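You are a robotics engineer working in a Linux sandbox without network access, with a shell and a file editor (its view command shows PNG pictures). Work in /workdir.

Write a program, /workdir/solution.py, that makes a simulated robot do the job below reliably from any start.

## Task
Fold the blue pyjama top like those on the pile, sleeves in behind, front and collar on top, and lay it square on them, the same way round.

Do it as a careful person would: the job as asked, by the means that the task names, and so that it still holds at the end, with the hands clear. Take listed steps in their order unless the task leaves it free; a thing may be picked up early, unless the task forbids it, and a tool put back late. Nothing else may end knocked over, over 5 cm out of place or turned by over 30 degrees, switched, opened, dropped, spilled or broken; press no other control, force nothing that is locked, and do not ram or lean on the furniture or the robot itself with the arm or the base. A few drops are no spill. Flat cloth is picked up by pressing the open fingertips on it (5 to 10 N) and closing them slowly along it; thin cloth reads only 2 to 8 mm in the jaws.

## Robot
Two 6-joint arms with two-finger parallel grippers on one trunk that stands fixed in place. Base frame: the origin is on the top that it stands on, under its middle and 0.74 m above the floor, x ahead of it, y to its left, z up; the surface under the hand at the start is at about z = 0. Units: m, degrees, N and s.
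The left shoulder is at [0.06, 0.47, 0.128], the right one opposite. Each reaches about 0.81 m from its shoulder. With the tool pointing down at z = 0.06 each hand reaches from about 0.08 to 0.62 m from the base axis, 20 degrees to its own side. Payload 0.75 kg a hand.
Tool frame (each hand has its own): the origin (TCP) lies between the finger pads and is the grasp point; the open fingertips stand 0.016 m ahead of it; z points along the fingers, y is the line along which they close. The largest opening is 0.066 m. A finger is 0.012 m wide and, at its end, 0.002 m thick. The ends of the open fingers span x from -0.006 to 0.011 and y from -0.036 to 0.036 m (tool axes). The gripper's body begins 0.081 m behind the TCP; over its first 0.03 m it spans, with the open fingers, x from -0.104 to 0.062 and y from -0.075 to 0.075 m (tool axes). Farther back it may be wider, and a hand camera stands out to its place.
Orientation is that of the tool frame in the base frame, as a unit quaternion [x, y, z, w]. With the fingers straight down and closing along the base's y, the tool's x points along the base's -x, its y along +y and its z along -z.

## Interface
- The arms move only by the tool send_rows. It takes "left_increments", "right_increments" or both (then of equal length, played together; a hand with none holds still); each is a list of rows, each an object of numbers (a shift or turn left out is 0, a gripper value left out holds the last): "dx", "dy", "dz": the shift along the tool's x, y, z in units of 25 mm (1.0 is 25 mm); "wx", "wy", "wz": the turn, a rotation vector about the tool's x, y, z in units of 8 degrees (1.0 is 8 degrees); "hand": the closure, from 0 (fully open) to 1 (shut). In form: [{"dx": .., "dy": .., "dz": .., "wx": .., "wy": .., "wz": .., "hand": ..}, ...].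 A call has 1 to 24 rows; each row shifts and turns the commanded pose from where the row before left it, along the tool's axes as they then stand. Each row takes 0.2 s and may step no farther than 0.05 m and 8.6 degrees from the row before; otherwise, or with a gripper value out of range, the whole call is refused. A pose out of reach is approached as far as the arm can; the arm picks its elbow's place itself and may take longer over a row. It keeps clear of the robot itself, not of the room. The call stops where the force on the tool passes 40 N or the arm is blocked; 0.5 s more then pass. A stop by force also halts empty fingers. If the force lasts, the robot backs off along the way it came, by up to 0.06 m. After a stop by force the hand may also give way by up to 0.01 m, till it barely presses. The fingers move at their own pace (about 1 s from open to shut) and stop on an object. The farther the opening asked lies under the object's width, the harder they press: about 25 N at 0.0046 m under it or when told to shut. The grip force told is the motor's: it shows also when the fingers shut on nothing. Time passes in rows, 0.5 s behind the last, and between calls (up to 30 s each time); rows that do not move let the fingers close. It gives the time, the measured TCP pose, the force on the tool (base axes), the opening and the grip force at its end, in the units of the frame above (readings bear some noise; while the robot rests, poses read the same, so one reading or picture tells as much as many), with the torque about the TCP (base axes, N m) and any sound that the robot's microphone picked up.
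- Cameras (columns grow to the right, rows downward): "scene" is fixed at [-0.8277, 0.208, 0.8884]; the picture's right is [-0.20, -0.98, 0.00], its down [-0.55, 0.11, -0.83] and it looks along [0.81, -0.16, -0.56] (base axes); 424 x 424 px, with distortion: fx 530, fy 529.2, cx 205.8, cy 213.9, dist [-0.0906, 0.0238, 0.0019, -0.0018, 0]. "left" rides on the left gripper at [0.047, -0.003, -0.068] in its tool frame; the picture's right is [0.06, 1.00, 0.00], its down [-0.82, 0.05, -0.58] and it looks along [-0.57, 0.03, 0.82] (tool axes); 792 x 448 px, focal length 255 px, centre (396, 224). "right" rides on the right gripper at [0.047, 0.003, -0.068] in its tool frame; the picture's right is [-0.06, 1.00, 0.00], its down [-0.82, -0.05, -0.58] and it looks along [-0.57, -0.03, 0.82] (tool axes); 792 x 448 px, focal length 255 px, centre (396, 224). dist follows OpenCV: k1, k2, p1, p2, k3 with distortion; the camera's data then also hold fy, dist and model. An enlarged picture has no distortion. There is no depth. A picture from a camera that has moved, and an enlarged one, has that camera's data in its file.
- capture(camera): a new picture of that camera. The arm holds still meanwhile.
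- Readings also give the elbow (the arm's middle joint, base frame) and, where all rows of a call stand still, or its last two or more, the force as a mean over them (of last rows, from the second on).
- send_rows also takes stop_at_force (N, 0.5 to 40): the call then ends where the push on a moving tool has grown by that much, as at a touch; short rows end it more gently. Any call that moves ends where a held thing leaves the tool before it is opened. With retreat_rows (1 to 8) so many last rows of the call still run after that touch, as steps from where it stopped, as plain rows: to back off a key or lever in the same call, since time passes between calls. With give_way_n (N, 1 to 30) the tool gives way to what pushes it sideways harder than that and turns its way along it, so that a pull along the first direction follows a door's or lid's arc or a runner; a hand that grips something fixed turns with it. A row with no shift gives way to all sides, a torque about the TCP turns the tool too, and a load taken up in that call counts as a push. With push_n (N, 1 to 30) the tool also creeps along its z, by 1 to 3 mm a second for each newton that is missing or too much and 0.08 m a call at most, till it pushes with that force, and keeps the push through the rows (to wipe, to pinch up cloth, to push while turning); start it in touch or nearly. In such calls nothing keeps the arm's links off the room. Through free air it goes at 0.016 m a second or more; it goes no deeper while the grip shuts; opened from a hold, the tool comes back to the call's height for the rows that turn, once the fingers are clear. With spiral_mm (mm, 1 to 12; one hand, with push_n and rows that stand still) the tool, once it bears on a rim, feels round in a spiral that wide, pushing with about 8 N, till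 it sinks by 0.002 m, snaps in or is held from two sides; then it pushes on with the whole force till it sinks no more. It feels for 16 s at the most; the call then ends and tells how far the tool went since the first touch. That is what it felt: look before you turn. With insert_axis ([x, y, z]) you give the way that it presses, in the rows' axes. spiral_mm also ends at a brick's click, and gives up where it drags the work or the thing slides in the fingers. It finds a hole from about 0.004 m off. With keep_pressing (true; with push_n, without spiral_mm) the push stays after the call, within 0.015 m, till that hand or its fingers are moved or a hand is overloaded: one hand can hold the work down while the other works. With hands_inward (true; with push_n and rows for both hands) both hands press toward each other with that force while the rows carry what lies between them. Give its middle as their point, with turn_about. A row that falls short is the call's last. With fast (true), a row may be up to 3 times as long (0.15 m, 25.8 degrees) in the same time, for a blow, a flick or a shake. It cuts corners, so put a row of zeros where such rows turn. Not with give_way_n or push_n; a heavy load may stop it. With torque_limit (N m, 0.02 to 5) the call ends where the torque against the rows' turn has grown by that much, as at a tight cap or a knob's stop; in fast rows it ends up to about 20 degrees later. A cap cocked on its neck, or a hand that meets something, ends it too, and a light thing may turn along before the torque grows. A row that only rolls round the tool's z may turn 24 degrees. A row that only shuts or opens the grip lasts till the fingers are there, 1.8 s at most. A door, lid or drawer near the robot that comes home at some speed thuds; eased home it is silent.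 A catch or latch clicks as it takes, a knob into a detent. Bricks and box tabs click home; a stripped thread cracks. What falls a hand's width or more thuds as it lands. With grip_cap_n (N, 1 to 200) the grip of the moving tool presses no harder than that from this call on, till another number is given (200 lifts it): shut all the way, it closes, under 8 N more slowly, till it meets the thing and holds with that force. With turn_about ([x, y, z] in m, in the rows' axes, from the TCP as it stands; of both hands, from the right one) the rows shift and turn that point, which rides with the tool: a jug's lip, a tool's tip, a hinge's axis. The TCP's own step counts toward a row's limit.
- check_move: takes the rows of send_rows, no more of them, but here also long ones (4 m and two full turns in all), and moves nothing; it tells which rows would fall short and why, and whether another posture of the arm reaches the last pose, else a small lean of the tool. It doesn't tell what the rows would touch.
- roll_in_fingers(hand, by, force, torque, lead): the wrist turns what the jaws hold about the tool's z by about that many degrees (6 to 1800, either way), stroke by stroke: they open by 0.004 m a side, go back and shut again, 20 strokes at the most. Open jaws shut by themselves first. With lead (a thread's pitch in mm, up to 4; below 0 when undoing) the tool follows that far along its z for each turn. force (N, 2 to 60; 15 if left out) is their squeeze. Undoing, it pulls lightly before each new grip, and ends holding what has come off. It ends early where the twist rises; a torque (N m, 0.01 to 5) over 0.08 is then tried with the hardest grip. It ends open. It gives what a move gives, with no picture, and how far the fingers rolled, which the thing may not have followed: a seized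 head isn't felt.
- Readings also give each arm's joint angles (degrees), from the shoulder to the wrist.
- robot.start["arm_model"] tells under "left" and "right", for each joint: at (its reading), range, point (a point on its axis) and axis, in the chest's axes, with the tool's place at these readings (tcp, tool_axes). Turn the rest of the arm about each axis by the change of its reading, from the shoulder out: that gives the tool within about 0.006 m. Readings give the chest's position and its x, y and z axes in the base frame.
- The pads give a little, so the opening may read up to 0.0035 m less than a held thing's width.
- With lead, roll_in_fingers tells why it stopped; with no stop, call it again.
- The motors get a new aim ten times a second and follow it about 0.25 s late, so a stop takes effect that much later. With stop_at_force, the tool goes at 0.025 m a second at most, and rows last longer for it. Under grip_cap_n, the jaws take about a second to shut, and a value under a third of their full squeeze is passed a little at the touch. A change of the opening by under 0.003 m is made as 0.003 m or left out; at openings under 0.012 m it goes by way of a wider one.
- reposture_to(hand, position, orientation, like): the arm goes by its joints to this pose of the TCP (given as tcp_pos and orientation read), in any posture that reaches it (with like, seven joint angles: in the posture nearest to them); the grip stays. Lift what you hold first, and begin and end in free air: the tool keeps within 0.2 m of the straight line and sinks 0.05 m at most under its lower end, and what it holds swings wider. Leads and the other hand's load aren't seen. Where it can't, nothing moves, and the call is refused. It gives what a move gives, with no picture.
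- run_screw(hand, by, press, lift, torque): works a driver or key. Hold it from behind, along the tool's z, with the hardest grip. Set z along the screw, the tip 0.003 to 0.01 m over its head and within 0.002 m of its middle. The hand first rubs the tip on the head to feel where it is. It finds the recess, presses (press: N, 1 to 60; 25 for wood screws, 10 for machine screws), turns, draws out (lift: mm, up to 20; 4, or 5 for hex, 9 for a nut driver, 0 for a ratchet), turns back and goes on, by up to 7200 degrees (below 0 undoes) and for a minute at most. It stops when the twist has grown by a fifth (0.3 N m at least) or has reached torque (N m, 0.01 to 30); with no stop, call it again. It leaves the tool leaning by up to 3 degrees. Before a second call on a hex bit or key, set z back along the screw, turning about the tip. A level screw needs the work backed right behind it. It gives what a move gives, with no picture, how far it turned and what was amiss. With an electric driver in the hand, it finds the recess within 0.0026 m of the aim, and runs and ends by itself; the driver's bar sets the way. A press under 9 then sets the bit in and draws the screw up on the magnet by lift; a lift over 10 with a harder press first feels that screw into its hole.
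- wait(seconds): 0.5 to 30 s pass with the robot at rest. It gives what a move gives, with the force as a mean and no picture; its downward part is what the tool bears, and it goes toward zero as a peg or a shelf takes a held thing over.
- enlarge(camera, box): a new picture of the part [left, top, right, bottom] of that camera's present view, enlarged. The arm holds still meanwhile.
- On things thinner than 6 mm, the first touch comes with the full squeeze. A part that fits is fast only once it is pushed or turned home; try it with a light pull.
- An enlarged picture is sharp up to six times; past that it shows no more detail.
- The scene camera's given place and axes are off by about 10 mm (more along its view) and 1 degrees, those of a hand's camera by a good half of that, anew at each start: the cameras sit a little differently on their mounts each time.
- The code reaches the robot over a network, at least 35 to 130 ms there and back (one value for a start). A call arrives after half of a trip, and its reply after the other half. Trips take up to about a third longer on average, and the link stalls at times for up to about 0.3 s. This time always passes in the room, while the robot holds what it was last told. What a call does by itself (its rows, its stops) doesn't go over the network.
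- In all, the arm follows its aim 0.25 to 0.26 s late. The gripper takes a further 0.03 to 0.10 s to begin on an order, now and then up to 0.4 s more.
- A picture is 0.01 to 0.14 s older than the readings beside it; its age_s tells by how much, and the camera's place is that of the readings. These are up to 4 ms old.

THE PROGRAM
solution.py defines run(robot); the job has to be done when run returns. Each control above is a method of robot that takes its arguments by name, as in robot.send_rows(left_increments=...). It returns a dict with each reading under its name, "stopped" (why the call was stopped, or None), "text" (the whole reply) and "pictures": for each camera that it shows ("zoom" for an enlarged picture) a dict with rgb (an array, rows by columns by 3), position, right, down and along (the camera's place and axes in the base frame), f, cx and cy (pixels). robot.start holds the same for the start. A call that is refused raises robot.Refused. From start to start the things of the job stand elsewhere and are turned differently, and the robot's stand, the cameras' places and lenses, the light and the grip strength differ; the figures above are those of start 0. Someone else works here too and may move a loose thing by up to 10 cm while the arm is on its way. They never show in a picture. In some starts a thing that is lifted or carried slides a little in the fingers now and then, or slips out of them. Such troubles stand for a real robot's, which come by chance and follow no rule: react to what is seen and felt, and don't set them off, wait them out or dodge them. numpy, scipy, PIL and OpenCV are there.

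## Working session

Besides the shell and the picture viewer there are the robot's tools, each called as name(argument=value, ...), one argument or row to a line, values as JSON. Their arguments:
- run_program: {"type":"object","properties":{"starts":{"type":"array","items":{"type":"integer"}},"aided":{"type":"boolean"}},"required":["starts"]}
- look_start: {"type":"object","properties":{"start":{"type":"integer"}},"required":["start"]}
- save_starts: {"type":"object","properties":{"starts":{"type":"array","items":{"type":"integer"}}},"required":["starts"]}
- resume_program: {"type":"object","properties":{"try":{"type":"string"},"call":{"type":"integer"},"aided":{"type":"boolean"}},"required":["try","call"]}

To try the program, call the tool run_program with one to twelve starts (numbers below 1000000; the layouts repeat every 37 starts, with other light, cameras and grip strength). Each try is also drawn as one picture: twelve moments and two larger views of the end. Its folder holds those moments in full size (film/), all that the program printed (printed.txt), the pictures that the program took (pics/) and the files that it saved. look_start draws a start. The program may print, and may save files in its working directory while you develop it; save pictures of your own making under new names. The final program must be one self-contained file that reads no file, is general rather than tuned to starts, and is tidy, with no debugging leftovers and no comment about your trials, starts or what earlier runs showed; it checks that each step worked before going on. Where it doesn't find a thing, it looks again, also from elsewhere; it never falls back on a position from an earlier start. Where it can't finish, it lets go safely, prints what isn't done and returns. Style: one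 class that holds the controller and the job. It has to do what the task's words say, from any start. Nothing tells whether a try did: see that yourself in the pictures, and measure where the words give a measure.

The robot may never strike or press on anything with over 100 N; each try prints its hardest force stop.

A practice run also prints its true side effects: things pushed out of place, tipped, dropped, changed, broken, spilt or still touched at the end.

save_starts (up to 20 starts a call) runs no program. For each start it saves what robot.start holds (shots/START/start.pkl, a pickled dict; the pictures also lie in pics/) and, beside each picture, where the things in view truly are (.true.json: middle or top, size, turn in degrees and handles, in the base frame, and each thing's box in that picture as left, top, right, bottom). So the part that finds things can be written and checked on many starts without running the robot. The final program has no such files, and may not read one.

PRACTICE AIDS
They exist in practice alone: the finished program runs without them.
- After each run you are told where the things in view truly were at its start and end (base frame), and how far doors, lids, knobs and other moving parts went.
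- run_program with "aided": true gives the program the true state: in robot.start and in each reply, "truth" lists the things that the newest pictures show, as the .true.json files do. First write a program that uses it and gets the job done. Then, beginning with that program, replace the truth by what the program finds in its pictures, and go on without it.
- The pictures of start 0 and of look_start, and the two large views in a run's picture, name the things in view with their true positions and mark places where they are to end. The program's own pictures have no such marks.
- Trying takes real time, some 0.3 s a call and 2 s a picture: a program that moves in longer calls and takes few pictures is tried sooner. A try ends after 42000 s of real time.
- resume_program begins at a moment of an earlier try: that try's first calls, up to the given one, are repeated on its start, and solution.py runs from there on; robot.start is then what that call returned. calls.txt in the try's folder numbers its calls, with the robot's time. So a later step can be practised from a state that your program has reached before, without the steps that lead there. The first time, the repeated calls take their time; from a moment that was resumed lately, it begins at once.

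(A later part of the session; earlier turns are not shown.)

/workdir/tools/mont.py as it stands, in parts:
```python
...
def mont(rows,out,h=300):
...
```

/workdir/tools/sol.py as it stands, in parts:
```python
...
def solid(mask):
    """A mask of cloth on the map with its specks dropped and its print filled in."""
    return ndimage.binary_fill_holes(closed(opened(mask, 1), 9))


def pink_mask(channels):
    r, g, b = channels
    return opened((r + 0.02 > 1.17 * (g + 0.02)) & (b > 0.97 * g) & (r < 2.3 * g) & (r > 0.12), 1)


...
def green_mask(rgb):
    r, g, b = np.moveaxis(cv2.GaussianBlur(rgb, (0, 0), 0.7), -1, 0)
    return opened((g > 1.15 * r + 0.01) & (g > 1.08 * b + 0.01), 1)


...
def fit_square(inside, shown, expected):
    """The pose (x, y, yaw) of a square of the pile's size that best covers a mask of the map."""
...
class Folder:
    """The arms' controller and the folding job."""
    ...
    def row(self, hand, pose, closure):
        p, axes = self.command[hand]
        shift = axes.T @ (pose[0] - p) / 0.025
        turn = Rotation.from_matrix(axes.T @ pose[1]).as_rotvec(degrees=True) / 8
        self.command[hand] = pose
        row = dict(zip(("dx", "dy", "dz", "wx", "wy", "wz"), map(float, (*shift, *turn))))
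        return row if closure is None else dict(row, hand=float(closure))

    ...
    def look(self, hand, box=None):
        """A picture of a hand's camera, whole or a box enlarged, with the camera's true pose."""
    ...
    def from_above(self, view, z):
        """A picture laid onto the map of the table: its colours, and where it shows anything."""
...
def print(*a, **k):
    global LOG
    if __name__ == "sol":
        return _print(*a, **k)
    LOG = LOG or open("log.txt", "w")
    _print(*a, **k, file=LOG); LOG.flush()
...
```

```bash
cd /workdir && for s in 42 70 59 41 39 53; do echo == $s; grep -v "truth\|^\[heap" runs/014_start$s/log.txt | cut -c1-200; done
```

```text
== 42
   #35 send_rows ['fast']: left hand out of reach, approached as far as the arm can: row 5 (row 5: joint 6 at its end (1 is at the shoulder); short by 0.064 m and 7.0 degrees)
[cal] #72 t=58.8 wall=59 | l [0.326 0.526 0.357] e[-2.  0. -3.] F[1.1, 0.4, 1.1] g66.0 | r [ 0.377 -0.516  0.257] e[-3. -0.  1.] F[-4.3, 1.4, -2.7] g66.0
misses [0.09 0.06 0.28 0.1  0.09 0.06 0.05 0.06 0.05 0.09 0.13 0.08 0.07 0.04 0.06] pile [ 0.198  0.206 73.547] true [ 0.195  0.204 72.   ]
edge 0.37600000000000006
   t=69.2 seen [ 0.196  0.202 69.547] pink [ 0.195  0.204 72.   ] green [ 0.182  0.197 69.   ]
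stand [  0.256   0.205 180.   ]
push [ 1.    6.5   0.06 84.  ] left expect [ 0.137  0.212 91.892]
   t=85.2 seen [ 0.142  0.216 83.892] pink [ 0.138  0.221 87.   ] green [ 0.131  0.209 85.   ]
push [ 3.     6.5    0.105 81.   ] left expect [  0.242   0.24  122.996]
   t=97.0 seen [  0.24    0.24  122.996] pink [  0.237   0.24  124.   ] green [  0.242   0.221 122.   ]
push [ 1.     3.5    0.135 81.   ] left expect [  0.148   0.143 150.069]
   t=109.6 seen [  0.15    0.15  144.069] pink [  0.14   0.15 147.  ] green [  0.142   0.136 142.   ]
push [ 2.     3.5    0.105 81.   ] left expect [  0.244   0.105 165.125]
   t=121.4 seen [  0.234   0.104 175.125] pink [  0.224   0.103 173.   ] green [  0.233   0.095 169.   ]
push [ 3.    -6.5    0.045 98.   ] right expect [  0.244   0.148 158.366]
   t=132.9 seen [  0.238   0.14  164.366] pink [  0.235   0.139 166.   ] green [  0.243   0.13  162.   ]
push [  3.      3.5     0.075 114.   ] right expect [  0.249   0.214 179.406]
   t=143.9 seen [  0.248   0.198 179.406] pink [   0.244    0.201 -176.   ] green [   0.255    0.206 -180.   ]
OUT True 0.016124515496597144
[out] #125 t=143.9 wall=164 | l [0.326 0.519 0.356] e[-4. -1. -4.] F[2.3, 0.4, 0.6] g66.0 | r [0.231 0.045 0.347] e[ -0.   7. -22.] F[0.7, 0.5, -2.8] g66.0
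push [ 1.   -6.5   0.12 85.  ] left expect [  0.202   0.09  134.715]
Traceback (most recent call last):
  File "solution.py", line 965, in run
    experiment(f)
    ~~~~~~~~~~^^^
  File "solution.py", line 975, in experiment
    print("BACK", f.slide_pile(home, 0.022), pose_miss(f.true_pile(), home)); f.show("back")
                  ~~~~~~~~~~~~^^^^^^^^^^^^^
  File "solution.py", line 886, in slide_pile
    self.locate_pile(self.push(*plan))
    ~~~~~~~~~~~~~~~~^^^^^^^^^^^^^^^^^^
  File "solution.py", line 952, in locate_pile
    super().locate_pile(hand); print(f"   t={s.robot.t} seen", s.pile, "pink", s.true_pile(), "green", s.true_pile("green"))
    ~~~~~~~~~~~~~~~~~~~^^^^^^
  File "solution.py", line 798, in locate_pile
    raise GiveUp("the pile is not in sight")
<run_path>.GiveUp: the pile is not in sight

== 70
[cal] #74 t=54.7 wall=57 | l [0.331 0.521 0.358] e[ 0.  0. -2.] F[2.3, 0.7, 1.3] g66.0 | r [ 0.142 -0.074  0.331] e[-0. -2. -2.] F[-2.2, -3.8, -3.0] g66.0
misses [0.05 0.06 0.16 0.08 0.03 0.07 0.06 0.04 0.05 0.03 0.06 0.03 0.02] pile [ 0.06   0.244 92.632] true [ 0.064  0.244 92.   ]
edge 0.36200000000000004
   t=65.0 seen [ 0.058  0.238 92.632] pink [ 0.064  0.244 92.   ] green [ 0.064  0.229 90.   ]
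stand [  0.242   0.205 180.   ]
push [ 3.     3.5    0.195 85.   ] left expect [  0.235   0.31  131.737]
   t=83.3 seen [  0.236   0.306 129.737] pink [  0.236   0.312 136.   ] green [  0.236   0.295 134.   ]
push [1.   3.5  0.06 4.  ] left expect [  0.194   0.263 141.769]
   t=93.1 seen [  0.192   0.266 137.769] pink [  0.196   0.271 144.   ] green [  0.2     0.257 141.   ]
push [ 1.     0.     0.105 85.   ] left expect [  0.121   0.188 137.769]
   t=103.8 seen [  0.128   0.198 137.769] pink [  0.128   0.198 141.   ] green [  0.132   0.184 138.   ]
push [ 1.     0.     0.015 85.   ] left expect [  0.118   0.187 137.769]
   t=112.7 seen [  0.124   0.192 135.769] pink [  0.125   0.195 140.   ] green [  0.129   0.181 138.   ]
push [ 2.    6.5   0.12 81.  ] left expect [  0.233   0.148 180.46 ]
   t=125.1 seen [  0.228   0.15  174.46 ] pink [   0.225    0.145 -178.   ] green [  0.238   0.149 177.   ]
push [  3.     3.5    0.06 170.  ] right expect [  0.228   0.21  186.492]
   t=135.8 seen [  0.216   0.19  186.492] pink [   0.224    0.196 -167.   ] green [   0.238    0.21  -172.   ]
push [ 2.   -3.5   0.03 85.  ] left expect [  0.246   0.192 180.476]
   t=146.5 seen [  0.24    0.202 188.476] pink [   0.237    0.197 -168.   ] green [   0.251    0.21  -172.   ]
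OUT True 0.03144837038703278
[out] #134 t=146.5 wall=163 | l [0.25  0.159 0.412] e[-2. -2.  1.] F[-5.7, 5.1, -8.7] g66.0 | r [ 0.333 -0.521  0.356] e[ 3. -1. -4.] F[2.8, 0.3, 1.8] g66.0
push [ 1.   -6.5   0.09 85.  ] left expect [  0.227   0.114 154.958]
   t=160.7 seen [  0.24    0.12  162.958] pink [  0.234   0.119 165.   ] green [  0.244   0.114 162.   ]
push [ 0.    0.    0.03 80.  ] left expect [  0.211   0.129 162.958]
Traceback (most recent call last):
  File "solution.py", line 965, in run
    experiment(f)
    ~~~~~~~~~~^^^
  File "solution.py", line 975, in experiment
    print("BACK", f.slide_pile(home, 0.022), pose_miss(f.true_pile(), home)); f.show("back")
                  ~~~~~~~~~~~~^^^^^^^^^^^^^
  File "solution.py", line 886, in slide_pile
    self.locate_pile(self.push(*plan))
    ~~~~~~~~~~~~~~~~^^^^^^^^^^^^^^^^^^
  File "solution.py", line 952, in locate_pile
    super().locate_pile(hand); print(f"   t={s.robot.t} seen", s.pile, "pink", s.true_pile(), "green", s.true_pile("green"))
    ~~~~~~~~~~~~~~~~~~~^^^^^^
  File "solution.py", line 798, in locate_pile
    raise GiveUp("the pile is not in sight")
<run_path>.GiveUp: the pile is not in sight

== 59
[cal] #71 t=54.9 wall=61 | l [0.325 0.53  0.358] e[-2. -1. -2.] F[1.2, -0.4, 0.6] g65.9 | r [ 0.38  -0.562  0.233] e[-0.  1.  1.] F[-5.6, 3.4, -2.9] g65.9
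misses [0.08 0.08 0.06 0.07 0.15 0.05 0.08 0.07 0.06 0.08 0.07 0.08 0.05 0.03 0.05 0.05] pile [  0.16    0.223 109.521] true [  0.156   0.224 109.   ]
edge 0.42
   t=66.2 seen [  0.158   0.218 107.521] pink [  0.156   0.224 109.   ] green [  0.166   0.205 106.   ]
stand [  0.26    0.205 180.   ]
push [ 3.     3.5    0.195 81.   ] left expect [  0.311   0.333 146.626]
   t=85.4 seen [  0.312   0.33  144.626] pink [  0.307   0.336 150.   ] green [  0.312   0.321 148.   ]
push [ 1.    3.5   0.15 85.  ] left expect [  0.26    0.191 174.706]
   t=98.8 seen [  0.26    0.2   166.706] pink [  0.252   0.201 171.   ] green [  0.263   0.193 168.   ]
push [ 0.    3.5   0.06 80.  ] left expect [  0.201   0.208 178.738]
   t=109.1 seen [  0.206   0.208 172.738] pink [  0.2     0.209 179.   ] green [  0.212   0.207 176.   ]
push [ 2.     3.5    0.045 85.   ] left expect [  0.251   0.206 181.762]
   t=119.5 seen [  0.24    0.206 187.762] pink [   0.233    0.206 -170.   ] green [   0.246    0.216 -173.   ]
push [ 2.    -6.5    0.015 81.   ] left expect [  0.255   0.207 182.176]
   t=128.8 seen [  0.244   0.206 184.176] pink [   0.237    0.207 -171.   ] green [   0.25     0.216 -174.   ]
OUT True 0.03223740063962975
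[out] #117 t=128.8 wall=151 | l [0.274 0.245 0.261] e[-3.  0.  0.] F[-4.5, 4.0, -4.7] g65.9 | r [ 0.332 -0.521  0.359] e[ 2. -1. -1.] F[-0.3, 0.5, 0.6] g65.9
push [ 3.   -6.5   0.12 68.  ] left expect [  0.28    0.317 139.485]
   t=141.1 seen [  0.278   0.328 149.485] pink [  0.269   0.332 150.   ] green [  0.273   0.321 147.   ]
push [ 1.   -3.5   0.12 85.  ] left expect [  0.197   0.24  125.421]
   t=153.2 seen [  0.198   0.25  129.421] pink [  0.195   0.253 132.   ] green [  0.198   0.238 129.   ]
push [ 1.    -6.5    0.045 85.   ] left expect [  0.16    0.227 112.662]
   t=163.6 seen [  0.166   0.23  116.662] pink [  0.162   0.232 120.   ] green [  0.173   0.216 116.   ]
BACK True 0.027895691917863088
[back] #138 t=163.6 wall=225 | l [0.21  0.237 0.358] e[ -1.  -2. -10.] F[0.2, 0.5, -4.8] g65.9 | r [ 0.332 -0.52   0.359] e[ 2. -0. -1.] F[-0.4, 0.6, 0.1] g65.9
== 41
[cal] #70 t=58.7 wall=58 | l [0.329 0.521 0.36 ] e[-1.  0. -1.] F[1.8, 1.0, 1.1] g66.1 | r [ 0.378 -0.561  0.226] e[-2.  2. -2.] F[-6.4, 3.2, -3.1] g66.1
misses [0.03 0.1  0.09 0.08 0.03 0.03 0.04 0.04 0.03 0.03 0.02] pile [ 0.131  0.213 82.953] true [ 0.132  0.214 82.   ]
edge 0.416
   t=69.7 seen [ 0.13   0.208 74.953] pink [ 0.132  0.214 82.   ] green [ 0.122  0.203 79.   ]
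stand [  0.26    0.205 180.   ]
push [ 3.     6.5    0.195 81.   ] left expect [  0.3     0.274 147.575]
   t=88.2 seen [  0.296   0.27  147.575] pink [  0.296   0.271 150.   ] green [  0.3     0.256 148.   ]
push [ 1.     3.5    0.105 85.   ] left expect [  0.257   0.173 168.632]
   t=101.4 seen [  0.258   0.182 164.632] pink [  0.255   0.179 167.   ] green [  0.264   0.169 163.   ]
push [  3.     6.5    0.03 114.  ] right expect [  0.263   0.212 175.804]
   t=112.8 seen [  0.258   0.2   173.804] pink [  0.26    0.206 179.   ] green [  0.272   0.203 176.   ]
OUT True 0.0026925824035672523
[out] #102 t=112.8 wall=130 | l [0.331 0.52  0.359] e[ 1.  0. -1.] F[3.4, 0.1, 3.1] g66.1 | r [0.233 0.045 0.346] e[  2.   8. -23.] F[1.8, 4.0, 0.3] g66.1
push [ 3.    -3.5    0.105 68.   ] left expect [  0.288   0.3   152.748]
   t=133.3 seen [  0.282   0.292 156.748] pink [  0.286   0.304 163.   ] green [  0.294   0.294 159.   ]
push [ 1.    -6.5    0.195 85.   ] left expect [ 0.125  0.2   84.126]
   t=155.3 seen [ 0.132  0.182 88.126] pink [ 0.134  0.199 92.   ] green [ 0.136  0.185 88.   ]
push [  0.     3.5    0.03 106.  ] right expect [ 0.131  0.212 94.142]
   t=166.2 seen [ 0.132  0.192 92.142] pink [ 0.134  0.208 93.   ] green [ 0.139  0.195 90.   ]
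push [ 3.    3.5   0.06 81.  ] left expect [  0.191   0.2   104.174]
   t=178.0 seen [  0.182   0.204 106.174] pink [  0.185   0.212 109.   ] green [  0.199   0.195 106.   ]
push [  0.     -6.5     0.015 238.   ] left expect [  0.179   0.219 100.587]
   t=188.3 seen [  0.178   0.224 104.587] pink [  0.182   0.227 106.   ] green [  0.196   0.211 103.   ]
push [ 1.    -6.5    0.045 85.   ] left expect [ 0.133  0.219 87.828]
   t=202.4 seen [ 0.138  0.22  95.828] pink [ 0.138  0.22  96.   ] green [ 0.147  0.206 92.   ]
push [ 1.   -3.5   0.06 85.  ] left expect [ 0.078  0.22  83.796]
   t=212.2 seen [ 0.092  0.216 87.796] pink [ 0.09  0.22 91.  ] green [ 0.091  0.207 87.   ]
push [ 3.   -3.5   0.03  4.  ] left expect [ 0.122  0.213 81.78 ]
   t=222.9 seen [ 0.122  0.21  83.78 ] pink [ 0.127  0.216 88.   ] green [ 0.124  0.204 84.   ]
BACK True 0.013519078452578527
[back] #173 t=222.9 wall=302 | l [0.123 0.213 0.29 ] e[-2.  1. -4.] F[-3.8, 4.1, -4.7] g66.1 | r [ 0.332 -0.519  0.357] e[ 2.  1. -3.] F[0.6, -0.7, 0.3] g66.1
== 39
[cal] #71 t=54.0 wall=62 | l [0.331 0.516 0.355] e[-0.  5. -5.] F[1.1, 0.6, 0.2] g66.0 | r [0.209 0.082 0.313] e[  3.   6. -19.] F[4.5, 13.4, 5.9] g66.0
misses [0.06 0.11 0.12 0.06 0.05 0.06 0.11 0.05 0.05 0.03 0.05 0.04 0.14 0.06] pile [ 0.246  0.271 73.034] true [ 0.228  0.276 74.   ]
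edge 0.47600000000000003
   t=71.5 seen [ 0.242  0.266 71.034] pink [ 0.228  0.276 74.   ] green [ 0.215  0.268 71.   ]
stand [  0.26    0.205 180.   ]
push [ 2.     0.     0.045 85.   ] left expect [ 0.227  0.223 71.034]
   t=94.9 seen [ 0.232  0.234 79.034] pink [ 0.219  0.244 81.   ] green [ 0.208  0.236 79.   ]
push [ 3.     6.5    0.105 85.   ] left expect [  0.334   0.249 118.139]
   t=114.2 seen [  0.332   0.24  116.139] pink [  0.314   0.26  121.   ] green [  0.318   0.245 118.   ]
push [ 1.     6.5    0.135 16.   ] left expect [  0.25    0.138 166.416]
   t=127.3 seen [  0.222   0.152 146.416] pink [  0.202   0.155 151.   ] green [  0.206   0.146 148.   ]
push [ 0.     3.5    0.165 64.   ] left expect [  0.066   0.2   179.504]
   t=139.8 seen [  0.07    0.202 173.504] pink [  0.049   0.201 178.   ] green [  0.058   0.202 176.   ]
push [ 2.     0.     0.195 85.   ] left expect [  0.264   0.18  173.504]
   t=153.9 seen [  0.256   0.18  179.504] pink [   0.233    0.18  -174.   ] green [   0.244    0.191 -176.   ]
push [  3.     0.     0.03 250.  ] right expect [  0.256   0.21  179.504]
   t=164.3 seen [  0.25    0.194 177.504] pink [   0.234    0.203 -176.   ] green [   0.244    0.213 -177.   ]
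OUT True 0.027928480087537875
[out] #145 t=164.3 wall=185 | l [0.33  0.525 0.355] e[-0.  5. -5.] F[2.8, 0.2, 2.9] g66.0 | r [0.233 0.047 0.346] e[  2.   9. -22.] F[0.4, 2.7, -1.3] g66.0
push [ 2.    -3.5    0.075 85.   ] left expect [  0.324   0.181 162.464]
   t=176.1 seen [  0.316   0.194 172.464] pink [  0.297   0.196 177.   ] green [  0.307   0.196 175.   ]
push [ 3.    -6.5    0.075 85.   ] left expect [  0.343   0.263 144.532]
   t=187.9 seen [  0.334   0.262 152.532] pink [  0.319   0.269 154.   ] green [  0.323   0.261 152.   ]
push [ 1.    -6.5    0.135 85.   ] left expect [  0.23    0.183 102.255]
   t=201.0 seen [  0.238   0.176 102.255] pink [  0.222   0.186 111.   ] green [  0.237   0.173 110.   ]
push [ 0.   -6.5   0.09 66.  ] right expect [ 0.245  0.264 68.737]
   t=213.3 seen [ 0.24   0.254 72.737] pink [ 0.23   0.265 75.   ] green [ 0.225  0.258 74.   ]
BACK True 0.017414359331673377
[back] #173 t=213.3 wall=231 | l [0.329 0.523 0.356] e[-1.  3. -4.] F[2.6, 0.7, 1.8] g66.0 | r [0.195 0.086 0.308] e[  1.   8. -26.] F[0.4, 2.9, -1.2] g66.0
== 53
[cal] #71 t=54.2 wall=56 | l [0.393 0.409 0.197] e[-0. -0. -5.] F[7.1, -0.1, 2.9] g66.1 | r [ 0.328 -0.517  0.362] e[-2.  0.  2.] F[-1.1, 0.0, 0.2] g66.1
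misses [0.14 0.08 0.08 0.08 0.1  0.08 0.14 0.04 0.06 0.06 0.07 0.09 0.03 0.05 0.07] pile [  0.233  -0.288 -91.786] true [  0.234  -0.289 -92.   ]
edge 0.56
   t=65.0 seen [  0.234  -0.282 -97.786] pink [  0.234  -0.289 -92.   ] green [  0.24   -0.276 -95.   ]
stand [ 0.26  -0.205  0.   ]
push [  1.     -3.5     0.105 170.   ] right expect [   0.333   -0.315 -118.842]
   t=81.8 seen [   0.328   -0.314 -116.842] pink [   0.324   -0.319 -115.   ] green [   0.337   -0.31  -116.   ]
push [  2.      6.5     0.225 170.   ] right expect [  0.275  -0.116 -33.047]
   t=104.3 seen [  0.284  -0.112 -37.047] pink [  0.288  -0.118 -36.   ] green [  0.287  -0.105 -40.   ]
push [ 3.     6.5    0.105 21.   ] left expect [ 0.253 -0.21   2.058]
   t=115.5 seen [ 0.258 -0.196 -7.942] pink [ 0.258 -0.205 -2.   ] green [ 0.247 -0.2   -6.   ]
OUT True 0.005385164807134505
[out] #110 t=115.5 wall=137 | l [ 0.195 -0.053  0.296] e[  0.  -4. -24.] F[0.5, -0.8, -2.4] g66.1 | r [ 0.333 -0.519  0.36 ] e[3. 1. 0.] F[2.8, -0.9, 1.3] g66.1
push [  0.    -6.5    0.06 162.  ] right expect [  0.314  -0.216 -30.288]
   t=127.1 seen [  0.304  -0.222 -28.288] pink [  0.31   -0.223 -22.   ] green [  0.305  -0.213 -26.   ]
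push [  3.     3.5    0.03 128.  ] right expect [  0.291  -0.249 -22.272]
   t=137.2 seen [  0.29   -0.256 -20.272] pink [  0.295  -0.252 -17.   ] green [  0.289  -0.244 -21.   ]
push [  2.     -6.5     0.105 162.   ] right expect [  0.211  -0.19  -59.376]
   t=156.9 seen [  0.23   -0.192 -55.376] pink [  0.231  -0.2   -51.   ] green [  0.226  -0.185 -56.   ]
push [  3.     -6.5     0.015 128.   ] right expect [  0.217  -0.2   -60.962]
   t=167.6 seen [  0.212  -0.202 -58.962] pink [  0.218  -0.207 -54.   ] green [  0.211  -0.193 -58.   ]
push [  0.    -6.5    0.09 170.  ] right expect [  0.234  -0.288 -92.48 ]
   t=179.2 seen [  0.238  -0.282 -86.48 ] pink [  0.24   -0.287 -83.   ] green [  0.231  -0.277 -87.   ]
BACK True 0.02314210303405213
[back] #151 t=179.2 wall=196 | l [0.332 0.521 0.358] e[ 2.  1. -2.] F[1.0, 0.2, 1.0] g66.1 | r [ 0.212 -0.311  0.34 ] e[2. 4. 0.] F[1.6, 2.7, 4.0] g66.1
```

```bash
cd /workdir && for s in 44 57 68 49 63 60; do echo == $s; grep -v "truth\|^\[heap\|^\[" runs/014_start$s/log.txt | cut -c1-200; done; cat tools/mont.py
```

```text
== 44
misses [0.05 0.08 0.09 0.07 0.08 0.08 0.03 0.04 0.03 0.06 0.04 0.04 0.05 0.05] pile [  0.306   0.389 118.601] true [  0.305   0.389 118.   ]
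edge 0.516
   t=74.0 seen [  0.302   0.378 116.601] pink [  0.305   0.389 118.   ] green [  0.313   0.37  115.   ]
stand [  0.26    0.205 180.   ]
push [ 3.    3.5   0.09 85.  ] left expect [  0.375   0.43  134.65 ]
   t=98.7 seen [  0.364   0.418 134.65 ] pink [  0.365   0.433 138.   ] green [  0.365   0.415 135.   ]
push [ 2.    -3.5    0.015 85.   ] left expect [  0.374   0.407 131.642]
   t=111.9 seen [  0.374   0.424 131.642] pink [  0.375   0.424 139.   ] green [  0.372   0.408 136.   ]
push [ 1.    6.5   0.09 81.  ] left expect [  0.328   0.348 165.16 ]
   t=123.5 seen [  0.326   0.35  157.16 ] pink [  0.322   0.352 161.   ] green [  0.327   0.339 158.   ]
push [ 1.    3.5   0.15 80.  ] left expect [  0.306   0.203 187.24 ]
   t=143.1 seen [  0.296   0.198 179.24 ] pink [   0.295    0.201 -177.   ] green [  0.305   0.208 180.   ]
push [ 0.    0.    0.03 16.  ] left expect [  0.266   0.198 179.24 ]
   t=154.4 seen [  0.272   0.198 177.24 ] pink [   0.267    0.2   -176.   ] green [   0.278    0.208 -180.   ]
OUT True 0.013190905958272913
push [ 3.   -6.5   0.15 68.  ] left expect [  0.346   0.322 121.376]
   t=174.3 seen [  0.336   0.316 129.376] pink [  0.338   0.327 133.   ] green [  0.342   0.316 129.   ]
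push [ 3.     3.5    0.015 85.   ] left expect [  0.347   0.326 132.384]
   t=187.5 seen [  0.35    0.32  124.384] pink [  0.339   0.328 133.   ] green [  0.342   0.317 130.   ]
push [ 0.    0.    0.06 80.  ] left expect [  0.316   0.37  124.384]
   t=205.0 seen [  0.312   0.354 124.384] pink [  0.314   0.365 128.   ] green [  0.321   0.354 124.   ]
push [ 3.     0.     0.015 85.   ] left expect [  0.324   0.362 124.384]
   t=215.1 seen [  0.318   0.358 118.384] pink [  0.314   0.365 128.   ] green [  0.321   0.354 124.   ]
push [ 0.    0.    0.03 84.  ] left expect [  0.304   0.384 118.384]
   t=232.4 seen [  0.302   0.372 122.384] pink [  0.305   0.384 123.   ] green [  0.314   0.372 119.   ]
BACK True 0.012155494100377608
== 57
misses [0.02 0.04 0.04 0.03 0.07 0.06 0.05 0.05 0.02 0.02 0.02 0.03 0.02 0.01] pile [  0.335   0.344 113.621] true [  0.334   0.342 113.   ]
edge 0.52
   t=63.5 seen [  0.334   0.336 105.621] pink [  0.334   0.342 113.   ] green [  0.344   0.323 110.   ]
stand [  0.26    0.205 180.   ]
push [ 3.     6.5    0.045 85.   ] left expect [  0.375   0.354 122.38 ]
   t=79.0 seen [  0.37    0.358 126.38 ] pink [  0.37    0.358 125.   ] green [  0.375   0.339 122.   ]
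push [ 1.     6.5    0.165 16.   ] left expect [  0.309   0.213 187.829]
   t=95.8 seen [  0.282   0.212 177.829] pink [  0.279   0.213 176.   ] green [  0.291   0.207 172.   ]
push [ 0.     3.5    0.015 17.   ] left expect [  0.267   0.212 180.837]
   t=105.2 seen [  0.268   0.212 174.837] pink [  0.263   0.213 180.   ] green [  0.276   0.213 176.   ]
OUT True 0.008544003745317538
push [ 2.     0.     0.075 85.   ] left expect [  0.343   0.205 174.837]
   t=115.8 seen [  0.328   0.214 180.837] pink [   0.324    0.209 -175.   ] green [   0.333    0.217 -177.   ]
push [ 3.    -6.5    0.105 85.   ] left expect [  0.361   0.312 141.733]
   t=128.0 seen [  0.356   0.312 149.733] pink [  0.351   0.312 152.   ] green [  0.353   0.303 150.   ]
push [ 1.   -3.5   0.18 81.  ] left expect [  0.224   0.194 113.637]
   t=142.2 seen [  0.228   0.192 117.637] pink [  0.227   0.195 120.   ] green [  0.234   0.182 117.   ]
push [ 3.     0.     0.165 16.   ] left expect [  0.374   0.269 117.637]
   t=156.5 seen [  0.372   0.258 117.637] pink [  0.369   0.263 122.   ] green [  0.373   0.25  121.   ]
push [ 0.    0.    0.09 64.  ] left expect [  0.33    0.338 117.637]
   t=166.6 seen [  0.33    0.334 111.637] pink [  0.33   0.34 118.  ] green [  0.337   0.327 117.   ]
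BACK True 0.012772428413095584
== 68
misses [0.04 0.05 0.05 0.19 0.06 0.04 0.09 0.04 0.05 0.06 0.04 0.05 0.06 0.09 0.05] pile [ 0.21   0.236 65.156] true [ 0.214  0.238 64.   ]
edge 0.512
   t=63.2 seen [ 0.208  0.234 63.156] pink [ 0.214  0.238 64.   ] green [ 0.199  0.232 62.   ]
stand [  0.26    0.205 180.   ]
push [ 3.    6.5   0.12 80.  ] left expect [  0.325   0.225 107.847]
   t=80.7 seen [  0.328   0.222 109.847] pink [  0.33    0.228 111.   ] green [  0.341   0.209 109.   ]
push [ 1.     6.5    0.075 16.   ] left expect [  0.266   0.181 137.779]
   t=92.6 seen [  0.26    0.194 127.779] pink [  0.261   0.196 131.   ] green [  0.267   0.18  128.   ]
push [ 1.     6.5    0.015 85.   ] left expect [  0.249   0.184 133.365]
   t=102.0 seen [  0.254   0.188 129.365] pink [  0.255   0.191 134.   ] green [  0.259   0.175 130.   ]
push [ 3.     6.5    0.075 83.   ] left expect [  0.298   0.248 157.297]
   t=113.9 seen [  0.298   0.242 159.297] pink [  0.3     0.244 161.   ] green [  0.31    0.235 158.   ]
push [ 1.     6.5    0.045 85.   ] left expect [  0.288   0.198 176.056]
   t=125.5 seen [  0.288   0.204 168.056] pink [  0.289   0.204 174.   ] green [  0.302   0.198 170.   ]
push [ 2.    6.5   0.03 85.  ] left expect [  0.318   0.201 179.228]
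   t=135.9 seen [  0.306   0.202 179.228] pink [   0.31    0.2  -178.  ] green [  0.323   0.202 177.   ]
push [ 0.     0.     0.045 16.   ] left expect [  0.261   0.203 179.228]
   t=147.0 seen [  0.27    0.196 177.228] pink [   0.27     0.196 -177.   ] green [  0.283   0.2   179.   ]
OUT True 0.015402921800749357
push [ 3.    -6.5    0.075 68.   ] left expect [  0.291   0.267 149.297]
   t=158.0 seen [  0.29    0.278 157.297] pink [  0.288   0.275 162.   ] green [  0.297   0.268 157.   ]
push [ 1.   -6.5   0.21 85.  ] left expect [ 0.119  0.186 79.088]
   t=179.9 seen [ 0.12   0.17  89.088] pink [ 0.123  0.186 95.   ] green [ 0.129  0.173 90.   ]
push [ 3.   -6.5   0.06 81.  ] left expect [ 0.178  0.158 66.742]
   t=191.4 seen [ 0.18   0.164 70.742] pink [ 0.187  0.17  74.   ] green [ 0.178  0.163 72.   ]
push [  0.      0.      0.075 115.   ] left expect [ 0.205  0.235 70.742]
   t=201.6 seen [ 0.2    0.222 70.742] pink [ 0.211  0.232 73.   ] green [ 0.202  0.226 70.   ]
push [  0.     -3.5     0.015 114.   ] left expect [ 0.205  0.236 67.734]
   t=210.4 seen [ 0.204  0.23  69.734] pink [ 0.212  0.236 72.   ] green [ 0.203  0.23  70.   ]
BACK True 0.01727977313146722
== 49
misses [0.2  0.06 0.08 0.09 0.09 0.1  0.04 0.04 0.03 0.07 0.09] pile [  0.118  -0.231 -90.89 ] true [  0.119  -0.229 -92.   ]
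edge 0.56
   t=125.8 seen [  0.124  -0.222 -98.89 ] pink [  0.119  -0.229 -92.   ] green [  0.125  -0.216 -94.   ]
stand [ 0.26  -0.205  0.   ]
push [  1.     0.     0.24 170.  ] right expect [  0.361  -0.259 -98.89 ]
   t=142.6 seen [  0.352  -0.27  -98.89 ] pink [  0.349  -0.268 -97.   ] green [  0.358  -0.255 -99.   ]
push [  2.     6.5    0.18 170.  ] right expect [  0.281  -0.116 -31.854]
   t=156.6 seen [  0.292  -0.118 -41.854] pink [  0.296  -0.116 -38.   ] green [  0.295  -0.099 -41.   ]
push [ 3.     6.5    0.105 21.   ] left expect [ 0.253 -0.213 -2.75 ]
   t=168.8 seen [ 0.258 -0.196 -2.75 ] pink [ 0.26  -0.201  2.   ] green [ 0.246 -0.202 -1.   ]
OUT True 0.006403124237432833
push [  0.     -6.5     0.045 162.   ] right expect [  0.302  -0.205 -19.509]
   t=180.3 seen [  0.302  -0.216 -15.509] pink [  0.304  -0.212 -12.   ] green [  0.294  -0.202 -16.   ]
push [ 2.    -6.5    0.105 34.   ] right expect [  0.218  -0.157 -54.613]
   t=194.2 seen [  0.236  -0.162 -48.613] pink [  0.238  -0.166 -46.   ] green [  0.238  -0.151 -49.   ]
push [  3.    -6.5    0.12 128.  ] right expect [  0.125  -0.2   -93.304]
   t=209.7 seen [  0.128  -0.208 -85.304] pink [  0.124  -0.209 -83.   ] green [  0.115  -0.197 -86.   ]
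push [  0.    -3.5    0.03 153.  ] right expect [  0.129  -0.238 -91.32 ]
   t=218.6 seen [  0.128  -0.232 -91.32 ] pink [  0.125  -0.24  -85.   ] green [  0.119  -0.228 -88.   ]
BACK True 0.018593660829390693
== 63
misses [0.08 0.04 0.05 0.04 0.04 0.03 0.04 0.06 0.07 0.04 0.05 0.11 0.08 0.04 0.06] pile [ 0.298  0.23  84.922] true [ 0.305  0.228 85.   ]
edge 0.456
   t=68.9 seen [ 0.294  0.226 82.922] pink [ 0.305  0.228 85.   ] green [ 0.295  0.216 82.   ]
stand [  0.26    0.205 180.   ]
push [ 2.    3.5   0.09 85.  ] left expect [  0.297   0.136 100.97 ]
   t=85.1 seen [  0.296   0.15  104.97 ] pink [  0.303   0.157 111.   ] green [  0.312   0.139 108.   ]
push [ 1.    6.5   0.09 17.  ] left expect [  0.221   0.103 138.488]
   t=96.7 seen [  0.224   0.122 134.488] pink [  0.226   0.125 136.   ] green [  0.222   0.108 134.   ]
push [ 1.     6.5    0.015 85.   ] left expect [  0.214   0.111 140.075]
   t=106.4 seen [  0.22    0.118 136.075] pink [  0.223   0.122 138.   ] green [  0.22    0.106 135.   ]
push [  3.      6.5     0.105 115.   ] left expect [  0.262   0.212 175.179]
   t=119.7 seen [  0.264   0.214 175.179] pink [  0.271   0.213 178.   ] green [  0.282   0.207 175.   ]
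OUT True 0.01449137674618945
push [ 1.   -6.5   0.06 85.  ] left expect [  0.248   0.157 152.834]
   t=131.7 seen [  0.258   0.162 158.834] pink [  0.259   0.162 160.   ] green [  0.265   0.153 159.   ]
push [ 2.   -6.5   0.09 16.  ] left expect [  0.328   0.107 125.316]
   t=143.1 seen [  0.318   0.114 127.316] pink [  0.324   0.114 131.   ] green [  0.322   0.104 132.   ]
push [ 0.   -6.5   0.12 42.  ] right expect [ 0.288  0.227 82.625]
   t=156.0 seen [ 0.29   0.204 82.625] pink [ 0.301  0.212 86.   ] green [ 0.301  0.207 86.   ]
push [ 0.    0.    0.03 90.  ] left expect [ 0.294  0.234 82.625]
   t=166.6 seen [ 0.294  0.22  80.625] pink [ 0.304  0.222 83.   ] green [ 0.299  0.216 84.   ]
BACK True 0.011017828687276873
== 60
misses [0.05 0.05 0.04 0.05 0.05 0.03 0.06 0.03 0.03 0.06 0.03 0.06 0.06 0.06 0.03] pile [  0.238  -0.26  -99.401] true [  0.245  -0.257 -99.   ]
edge 0.56
   t=64.5 seen [   0.24    -0.254 -101.401] pink [  0.245  -0.257 -99.   ] green [   0.256   -0.246 -101.   ]
stand [ 0.26  -0.205  0.   ]
push [  1.      0.      0.135 170.   ] right expect [   0.372   -0.281 -101.401]
   t=80.6 seen [   0.36    -0.28  -103.401] pink [  0.365  -0.28  -98.   ] green [   0.374   -0.269 -101.   ]
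push [  2.      3.5     0.225 170.   ] right expect [  0.325  -0.064 -58.28 ]
   t=95.6 seen [  0.334  -0.092 -50.28 ] pink [  0.33  -0.08 -49.  ] green [  0.329  -0.064 -51.   ]
push [ 3.     6.5    0.135 85.   ] left expect [ 0.278 -0.21  -0.003]
   t=108.6 seen [ 0.262 -0.196  1.997] pink [ 0.275 -0.198  6.   ] green [ 0.263 -0.206  3.   ]
OUT True 0.02233830790368868
push [  0.     -3.5     0.075 170.   ] right expect [  0.336  -0.203 -13.043]
   t=120.2 seen [ 0.332 -0.212 -9.043] pink [ 0.34  -0.205 -6.   ] green [ 0.331 -0.198 -8.   ]
push [ 2.    -6.5    0.135 32.   ] right expect [  0.224  -0.139 -59.32 ]
   t=132.7 seen [  0.228  -0.15  -51.32 ] pink [  0.235  -0.149 -48.   ] green [  0.238  -0.138 -48.   ]
push [  0.    -6.5    0.12 170.  ] right expect [  0.261  -0.262 -96.011]
   t=145.9 seen [  0.262  -0.254 -94.011] pink [  0.271  -0.257 -90.   ] green [  0.269  -0.251 -91.   ]
push [  3.    -3.5    0.03 162.  ] right expect [   0.232   -0.25  -100.027]
   t=164.0 seen [  0.236  -0.246 -94.027] pink [  0.242  -0.255 -92.   ] green [  0.241  -0.249 -93.   ]
BACK True 0.01956091197285911
import sys,glob,cv2,numpy as np
def mont(rows,out,h=300):
    R=[]
    for row in rows:
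        ims=[]
        for f in row:
            im=cv2.imread(f) if isinstance(f,str) else f
            im=cv2.resize(im,(int(im.shape[1]*h/im.shape[0]),h),interpolation=cv2.INTER_AREA)
            if isinstance(f,str): cv2.putText(im,f.split('/')[1].split('start')[-1]+':'+f.split('/')[-1][:-4],(3,14),0,0.45,(0,0,255),1)
            ims.append(im)
        if ims: R.append(np.hstack(ims))
    W=max(r.shape[1] for r in R)
    cv2.imwrite(out,np.vstack([np.pad(r,((0,0),(0,W-r.shape[1]),(0,0))) for r in R]))
if __name__=="__main__":
    run,pat,h=sys.argv[1],sys.argv[2],int(sys.argv[3])
    ds=[f'runs/{run}_start{s}' for s in sys.argv[4:]] or sorted(glob.glob(f'runs/{run}_start*'))
    mont([sorted(glob.glob(f'{d}/{pat}')) for d in ds],'v/m.png',h)
```

```bash
cd /workdir && ls runs/014_start42/pics | tail -8; tail -12 runs/014_start42/calls.txt | cut -c1-160; ls runs/014_start70/pics | tail -8; python3 - <<'E'
import sys,glob; sys.path.insert(0,'tools')
from mont import mont
mont([sorted(glob.glob(f'runs/014_start{s}/pics/*.png'))[-3:] for s in (42,70)],'v/m.png',300)
E
```

```text
147_right.json
147_right.png
155_left.json
155_left.png
159_left.json
159_left.png
162_right.json
162_right.png
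127 148.9 s send_rows
128 152.9 s send_rows
129 154.1 s send_rows
130 155.7 s send_rows
131 156.8 s wait
132 156.8 s capture
133 158.5 s send_rows
134 159.6 s wait
135 159.6 s capture
136 162.9 s send_rows
137 164.0 s wait
138 164.1 s capture
168_left.json
168_left.png
176_left.json
176_left.png
179_left.json
179_left.png
183_right.json
183_right.png
```

View /workdir/v/m.png

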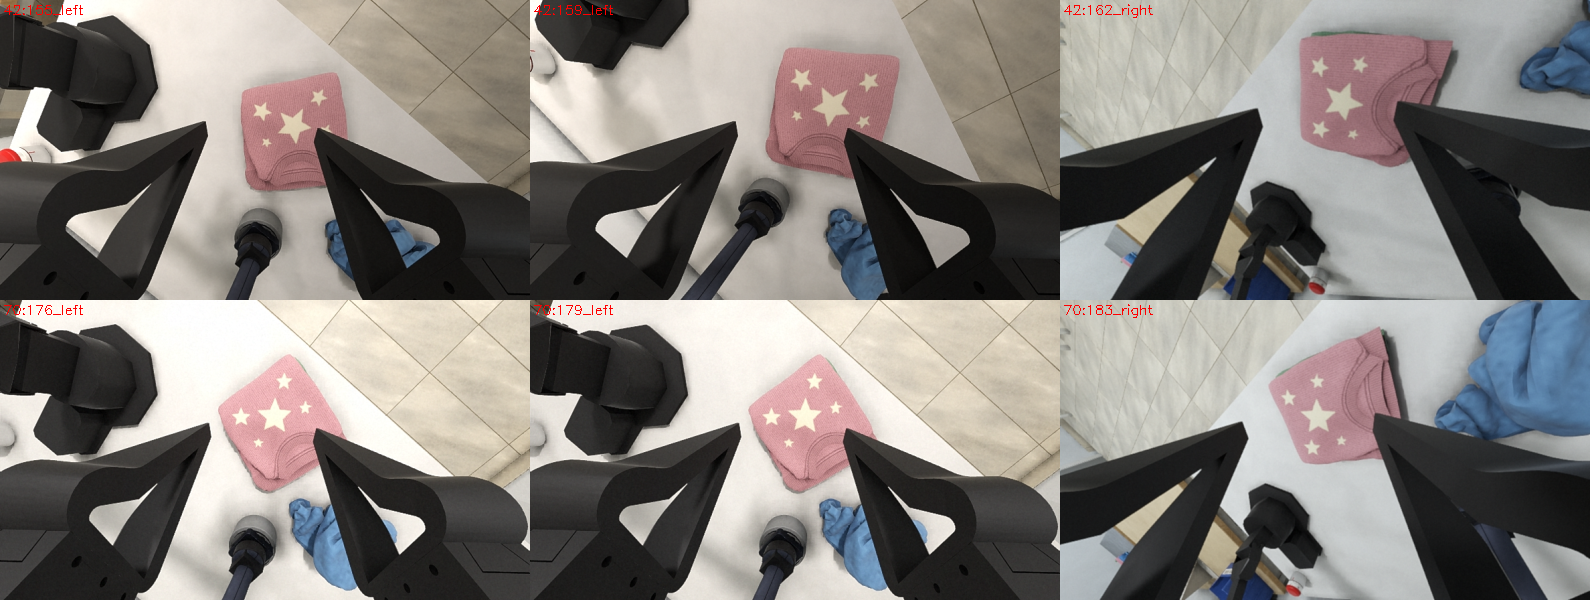

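```bash
cd /workdir && python3 - <<'E'
import sys,glob; sys.path.insert(0,'tools')
from mont import mont
S=[42,70,59,41,39,53,44,57,68,49,63,60]
mont([[glob.glob(f'runs/014_start{s}/s*_heap.jpg')[0] for s in S[i:i+3]] for i in range(0,12,3)],'v/m.png',360)
E
```

```text
(no output)
```

View /workdir/v/m.png

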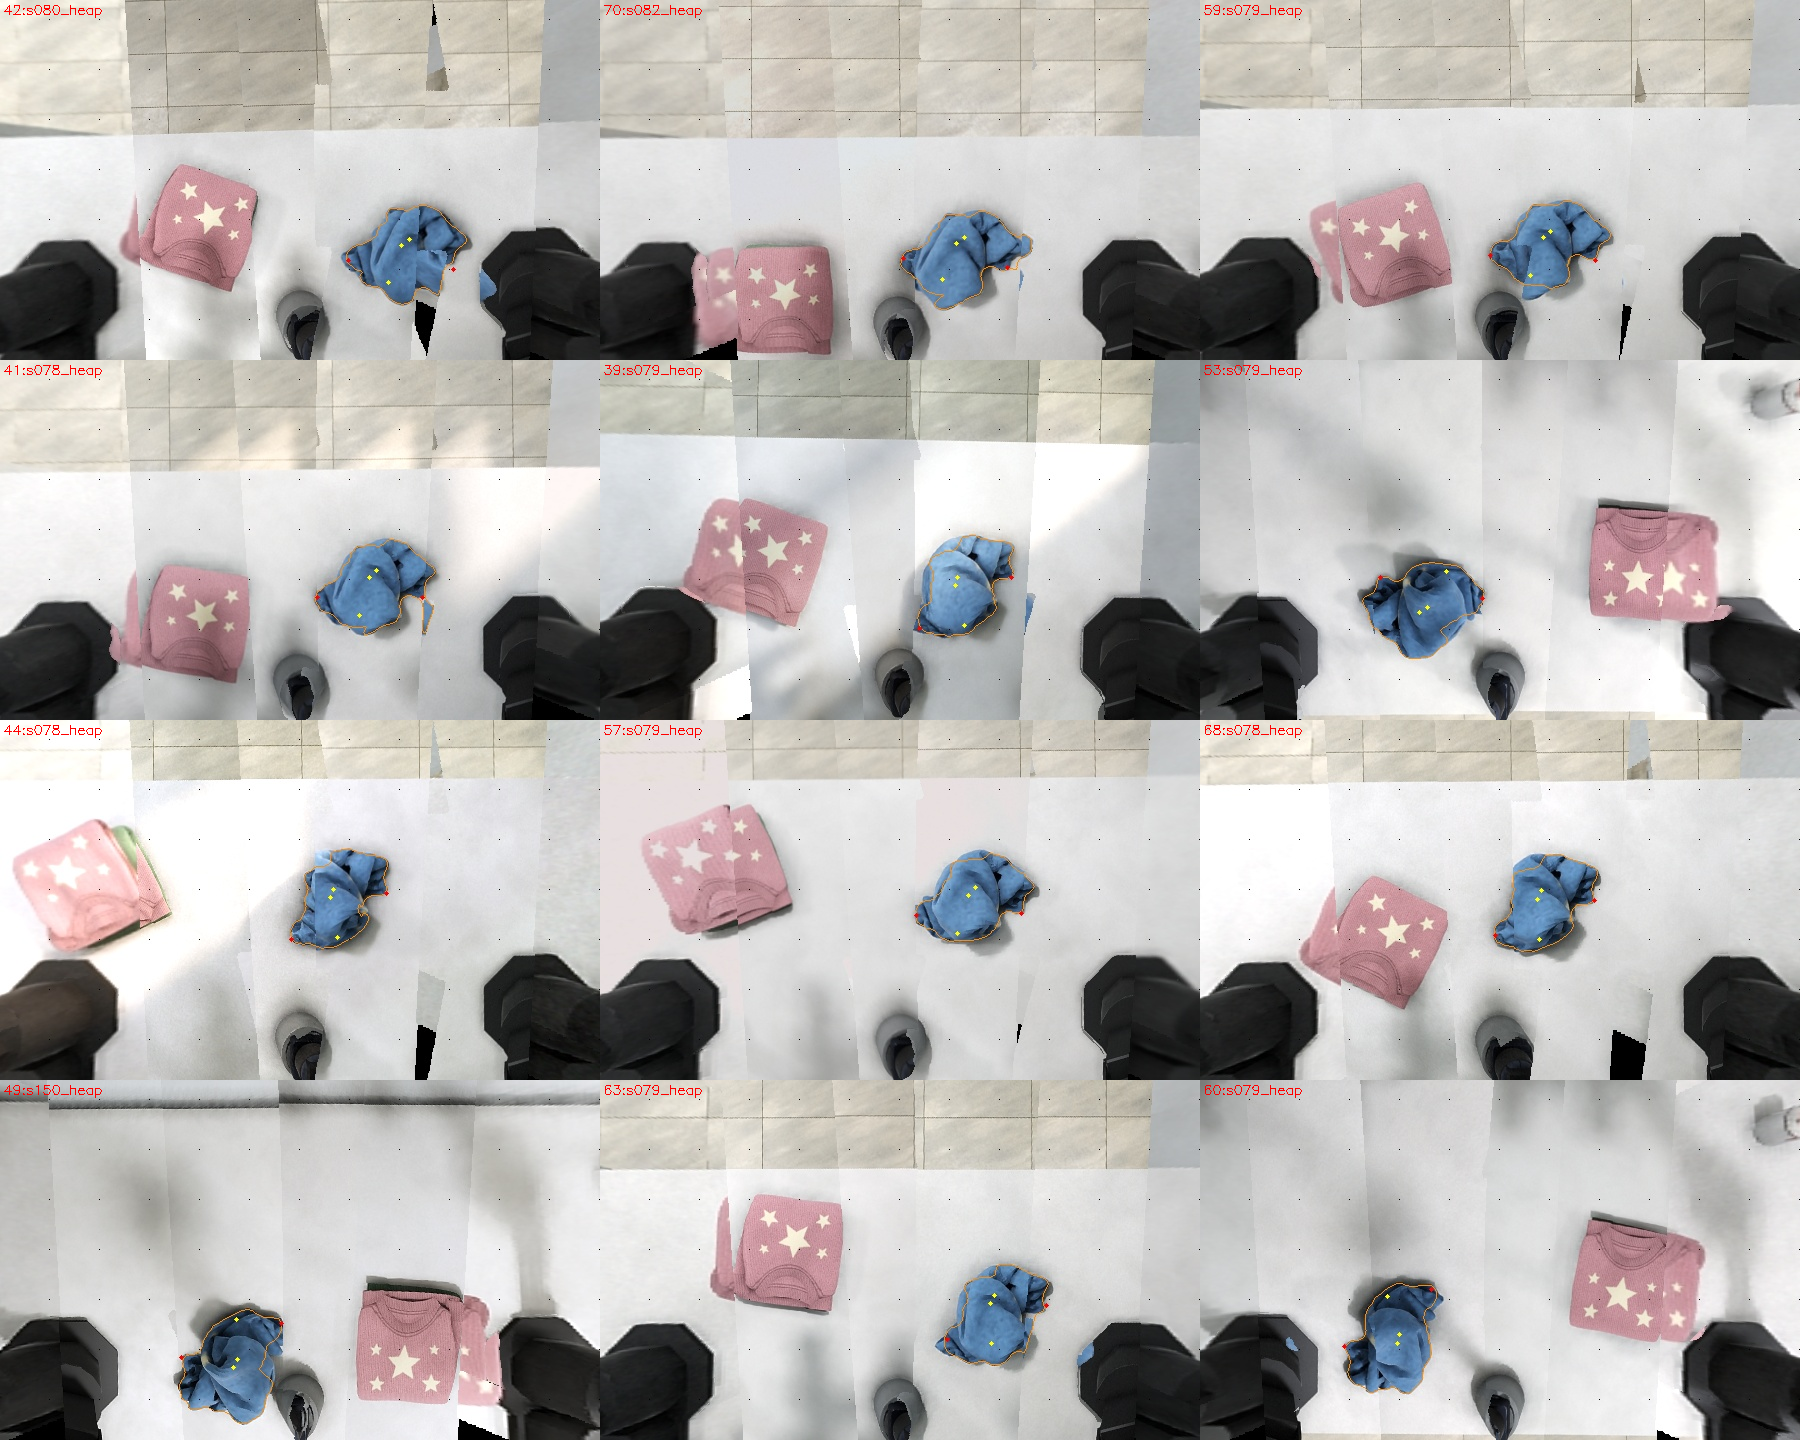

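```bash
cd /workdir && cat runs/014_start42/pics/155_left.json | head -c 700; cat > tools/replay.py <<'E'
"""Offline views from a try's pictures."""
import sys,glob,json,pickle,numpy as np,cv2
sys.path.insert(0,'/workdir/tools'); import sol
def folder(run,s):
    d=f'/workdir/runs/{run}_start{s}'; c=pickle.load(open(d+'/cal.pkl','rb'))
    f=sol.Folder.__new__(sol.Folder); f.__dict__.update(c); f.brightest={h:v.astype('f4')/100 for h,v in c['brightest'].items()}; f.dir=d
    f.cloth=np.zeros(sol.MAP_SHAPE,bool); f.side=1 if f.pile[1]>0 else -1; f.edge=.56; f.state={}
    return f
def view(f,path):
    hand='left' if 'left' in path.split('/')[-1] else 'right'; j=json.load(open(path[:-4]+'.json'))
    pic=dict(rgb=cv2.imread(path)[...,::-1].copy(),position=np.array(j['position']),right=j['right'],down=j['down'],along=j['along'],f=j['f'],cx=j['cx'],cy=j['cy'])
    class R:
        def capture(s,camera): return dict(pictures={hand:pic})
    f.robot=R(); return f.look(hand)
E
```

```text
{"position": [0.2219, 0.1116, 0.3385], "right": [0.587, -0.7987, -0.1324], "down": [-0.7674, -0.6009, 0.2234], "along": [-0.2581, -0.0296, -0.9657], "f": 255.3, "cx": 396.0, "cy": 224.0, "age_s": 0.027}
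```

```bash
cd /workdir && python3 - <<'E'
import sys; sys.path.insert(0,'tools')
from replay import *; from sol import *; from mont import mont
rows=[]
for s,exp in ((42,[.202,.09,134.7]),(70,[.211,.129,163])):
    f=folder('014',s); row=[]
    for p in sorted(glob.glob(f.dir+'/pics/*.png'))[-3:]:
        v=view(f,p); rgb,shown=f.from_above(v,.045)
        inside=pink_mask(np.moveaxis(rgb,-1,0))|green_mask(rgb)
        print(s,v['white'],fit_square(solid(inside&shown),shown,np.array(exp)))
        im=(rgb*200).clip(0,255).astype('u1'); im[~shown]//=3; im=np.ascontiguousarray(im[...,::-1]); cv2.drawContours(im,cv2.findContours(solid(inside&shown).astype('u1'),0,1)[0],-1,(0,255,0),1)
        row.append(im[250:550,50:350])
    rows.append(row)
mont(rows,'v/m.png',400)
E
```

```text
42 [222. 213. 204.] None
42 [197. 190. 180.] None
42 [175. 178. 177.] None
70 [254.5 252.  244. ] None
70 [246. 241. 234.] None
70 [203. 207. 207.] None
```

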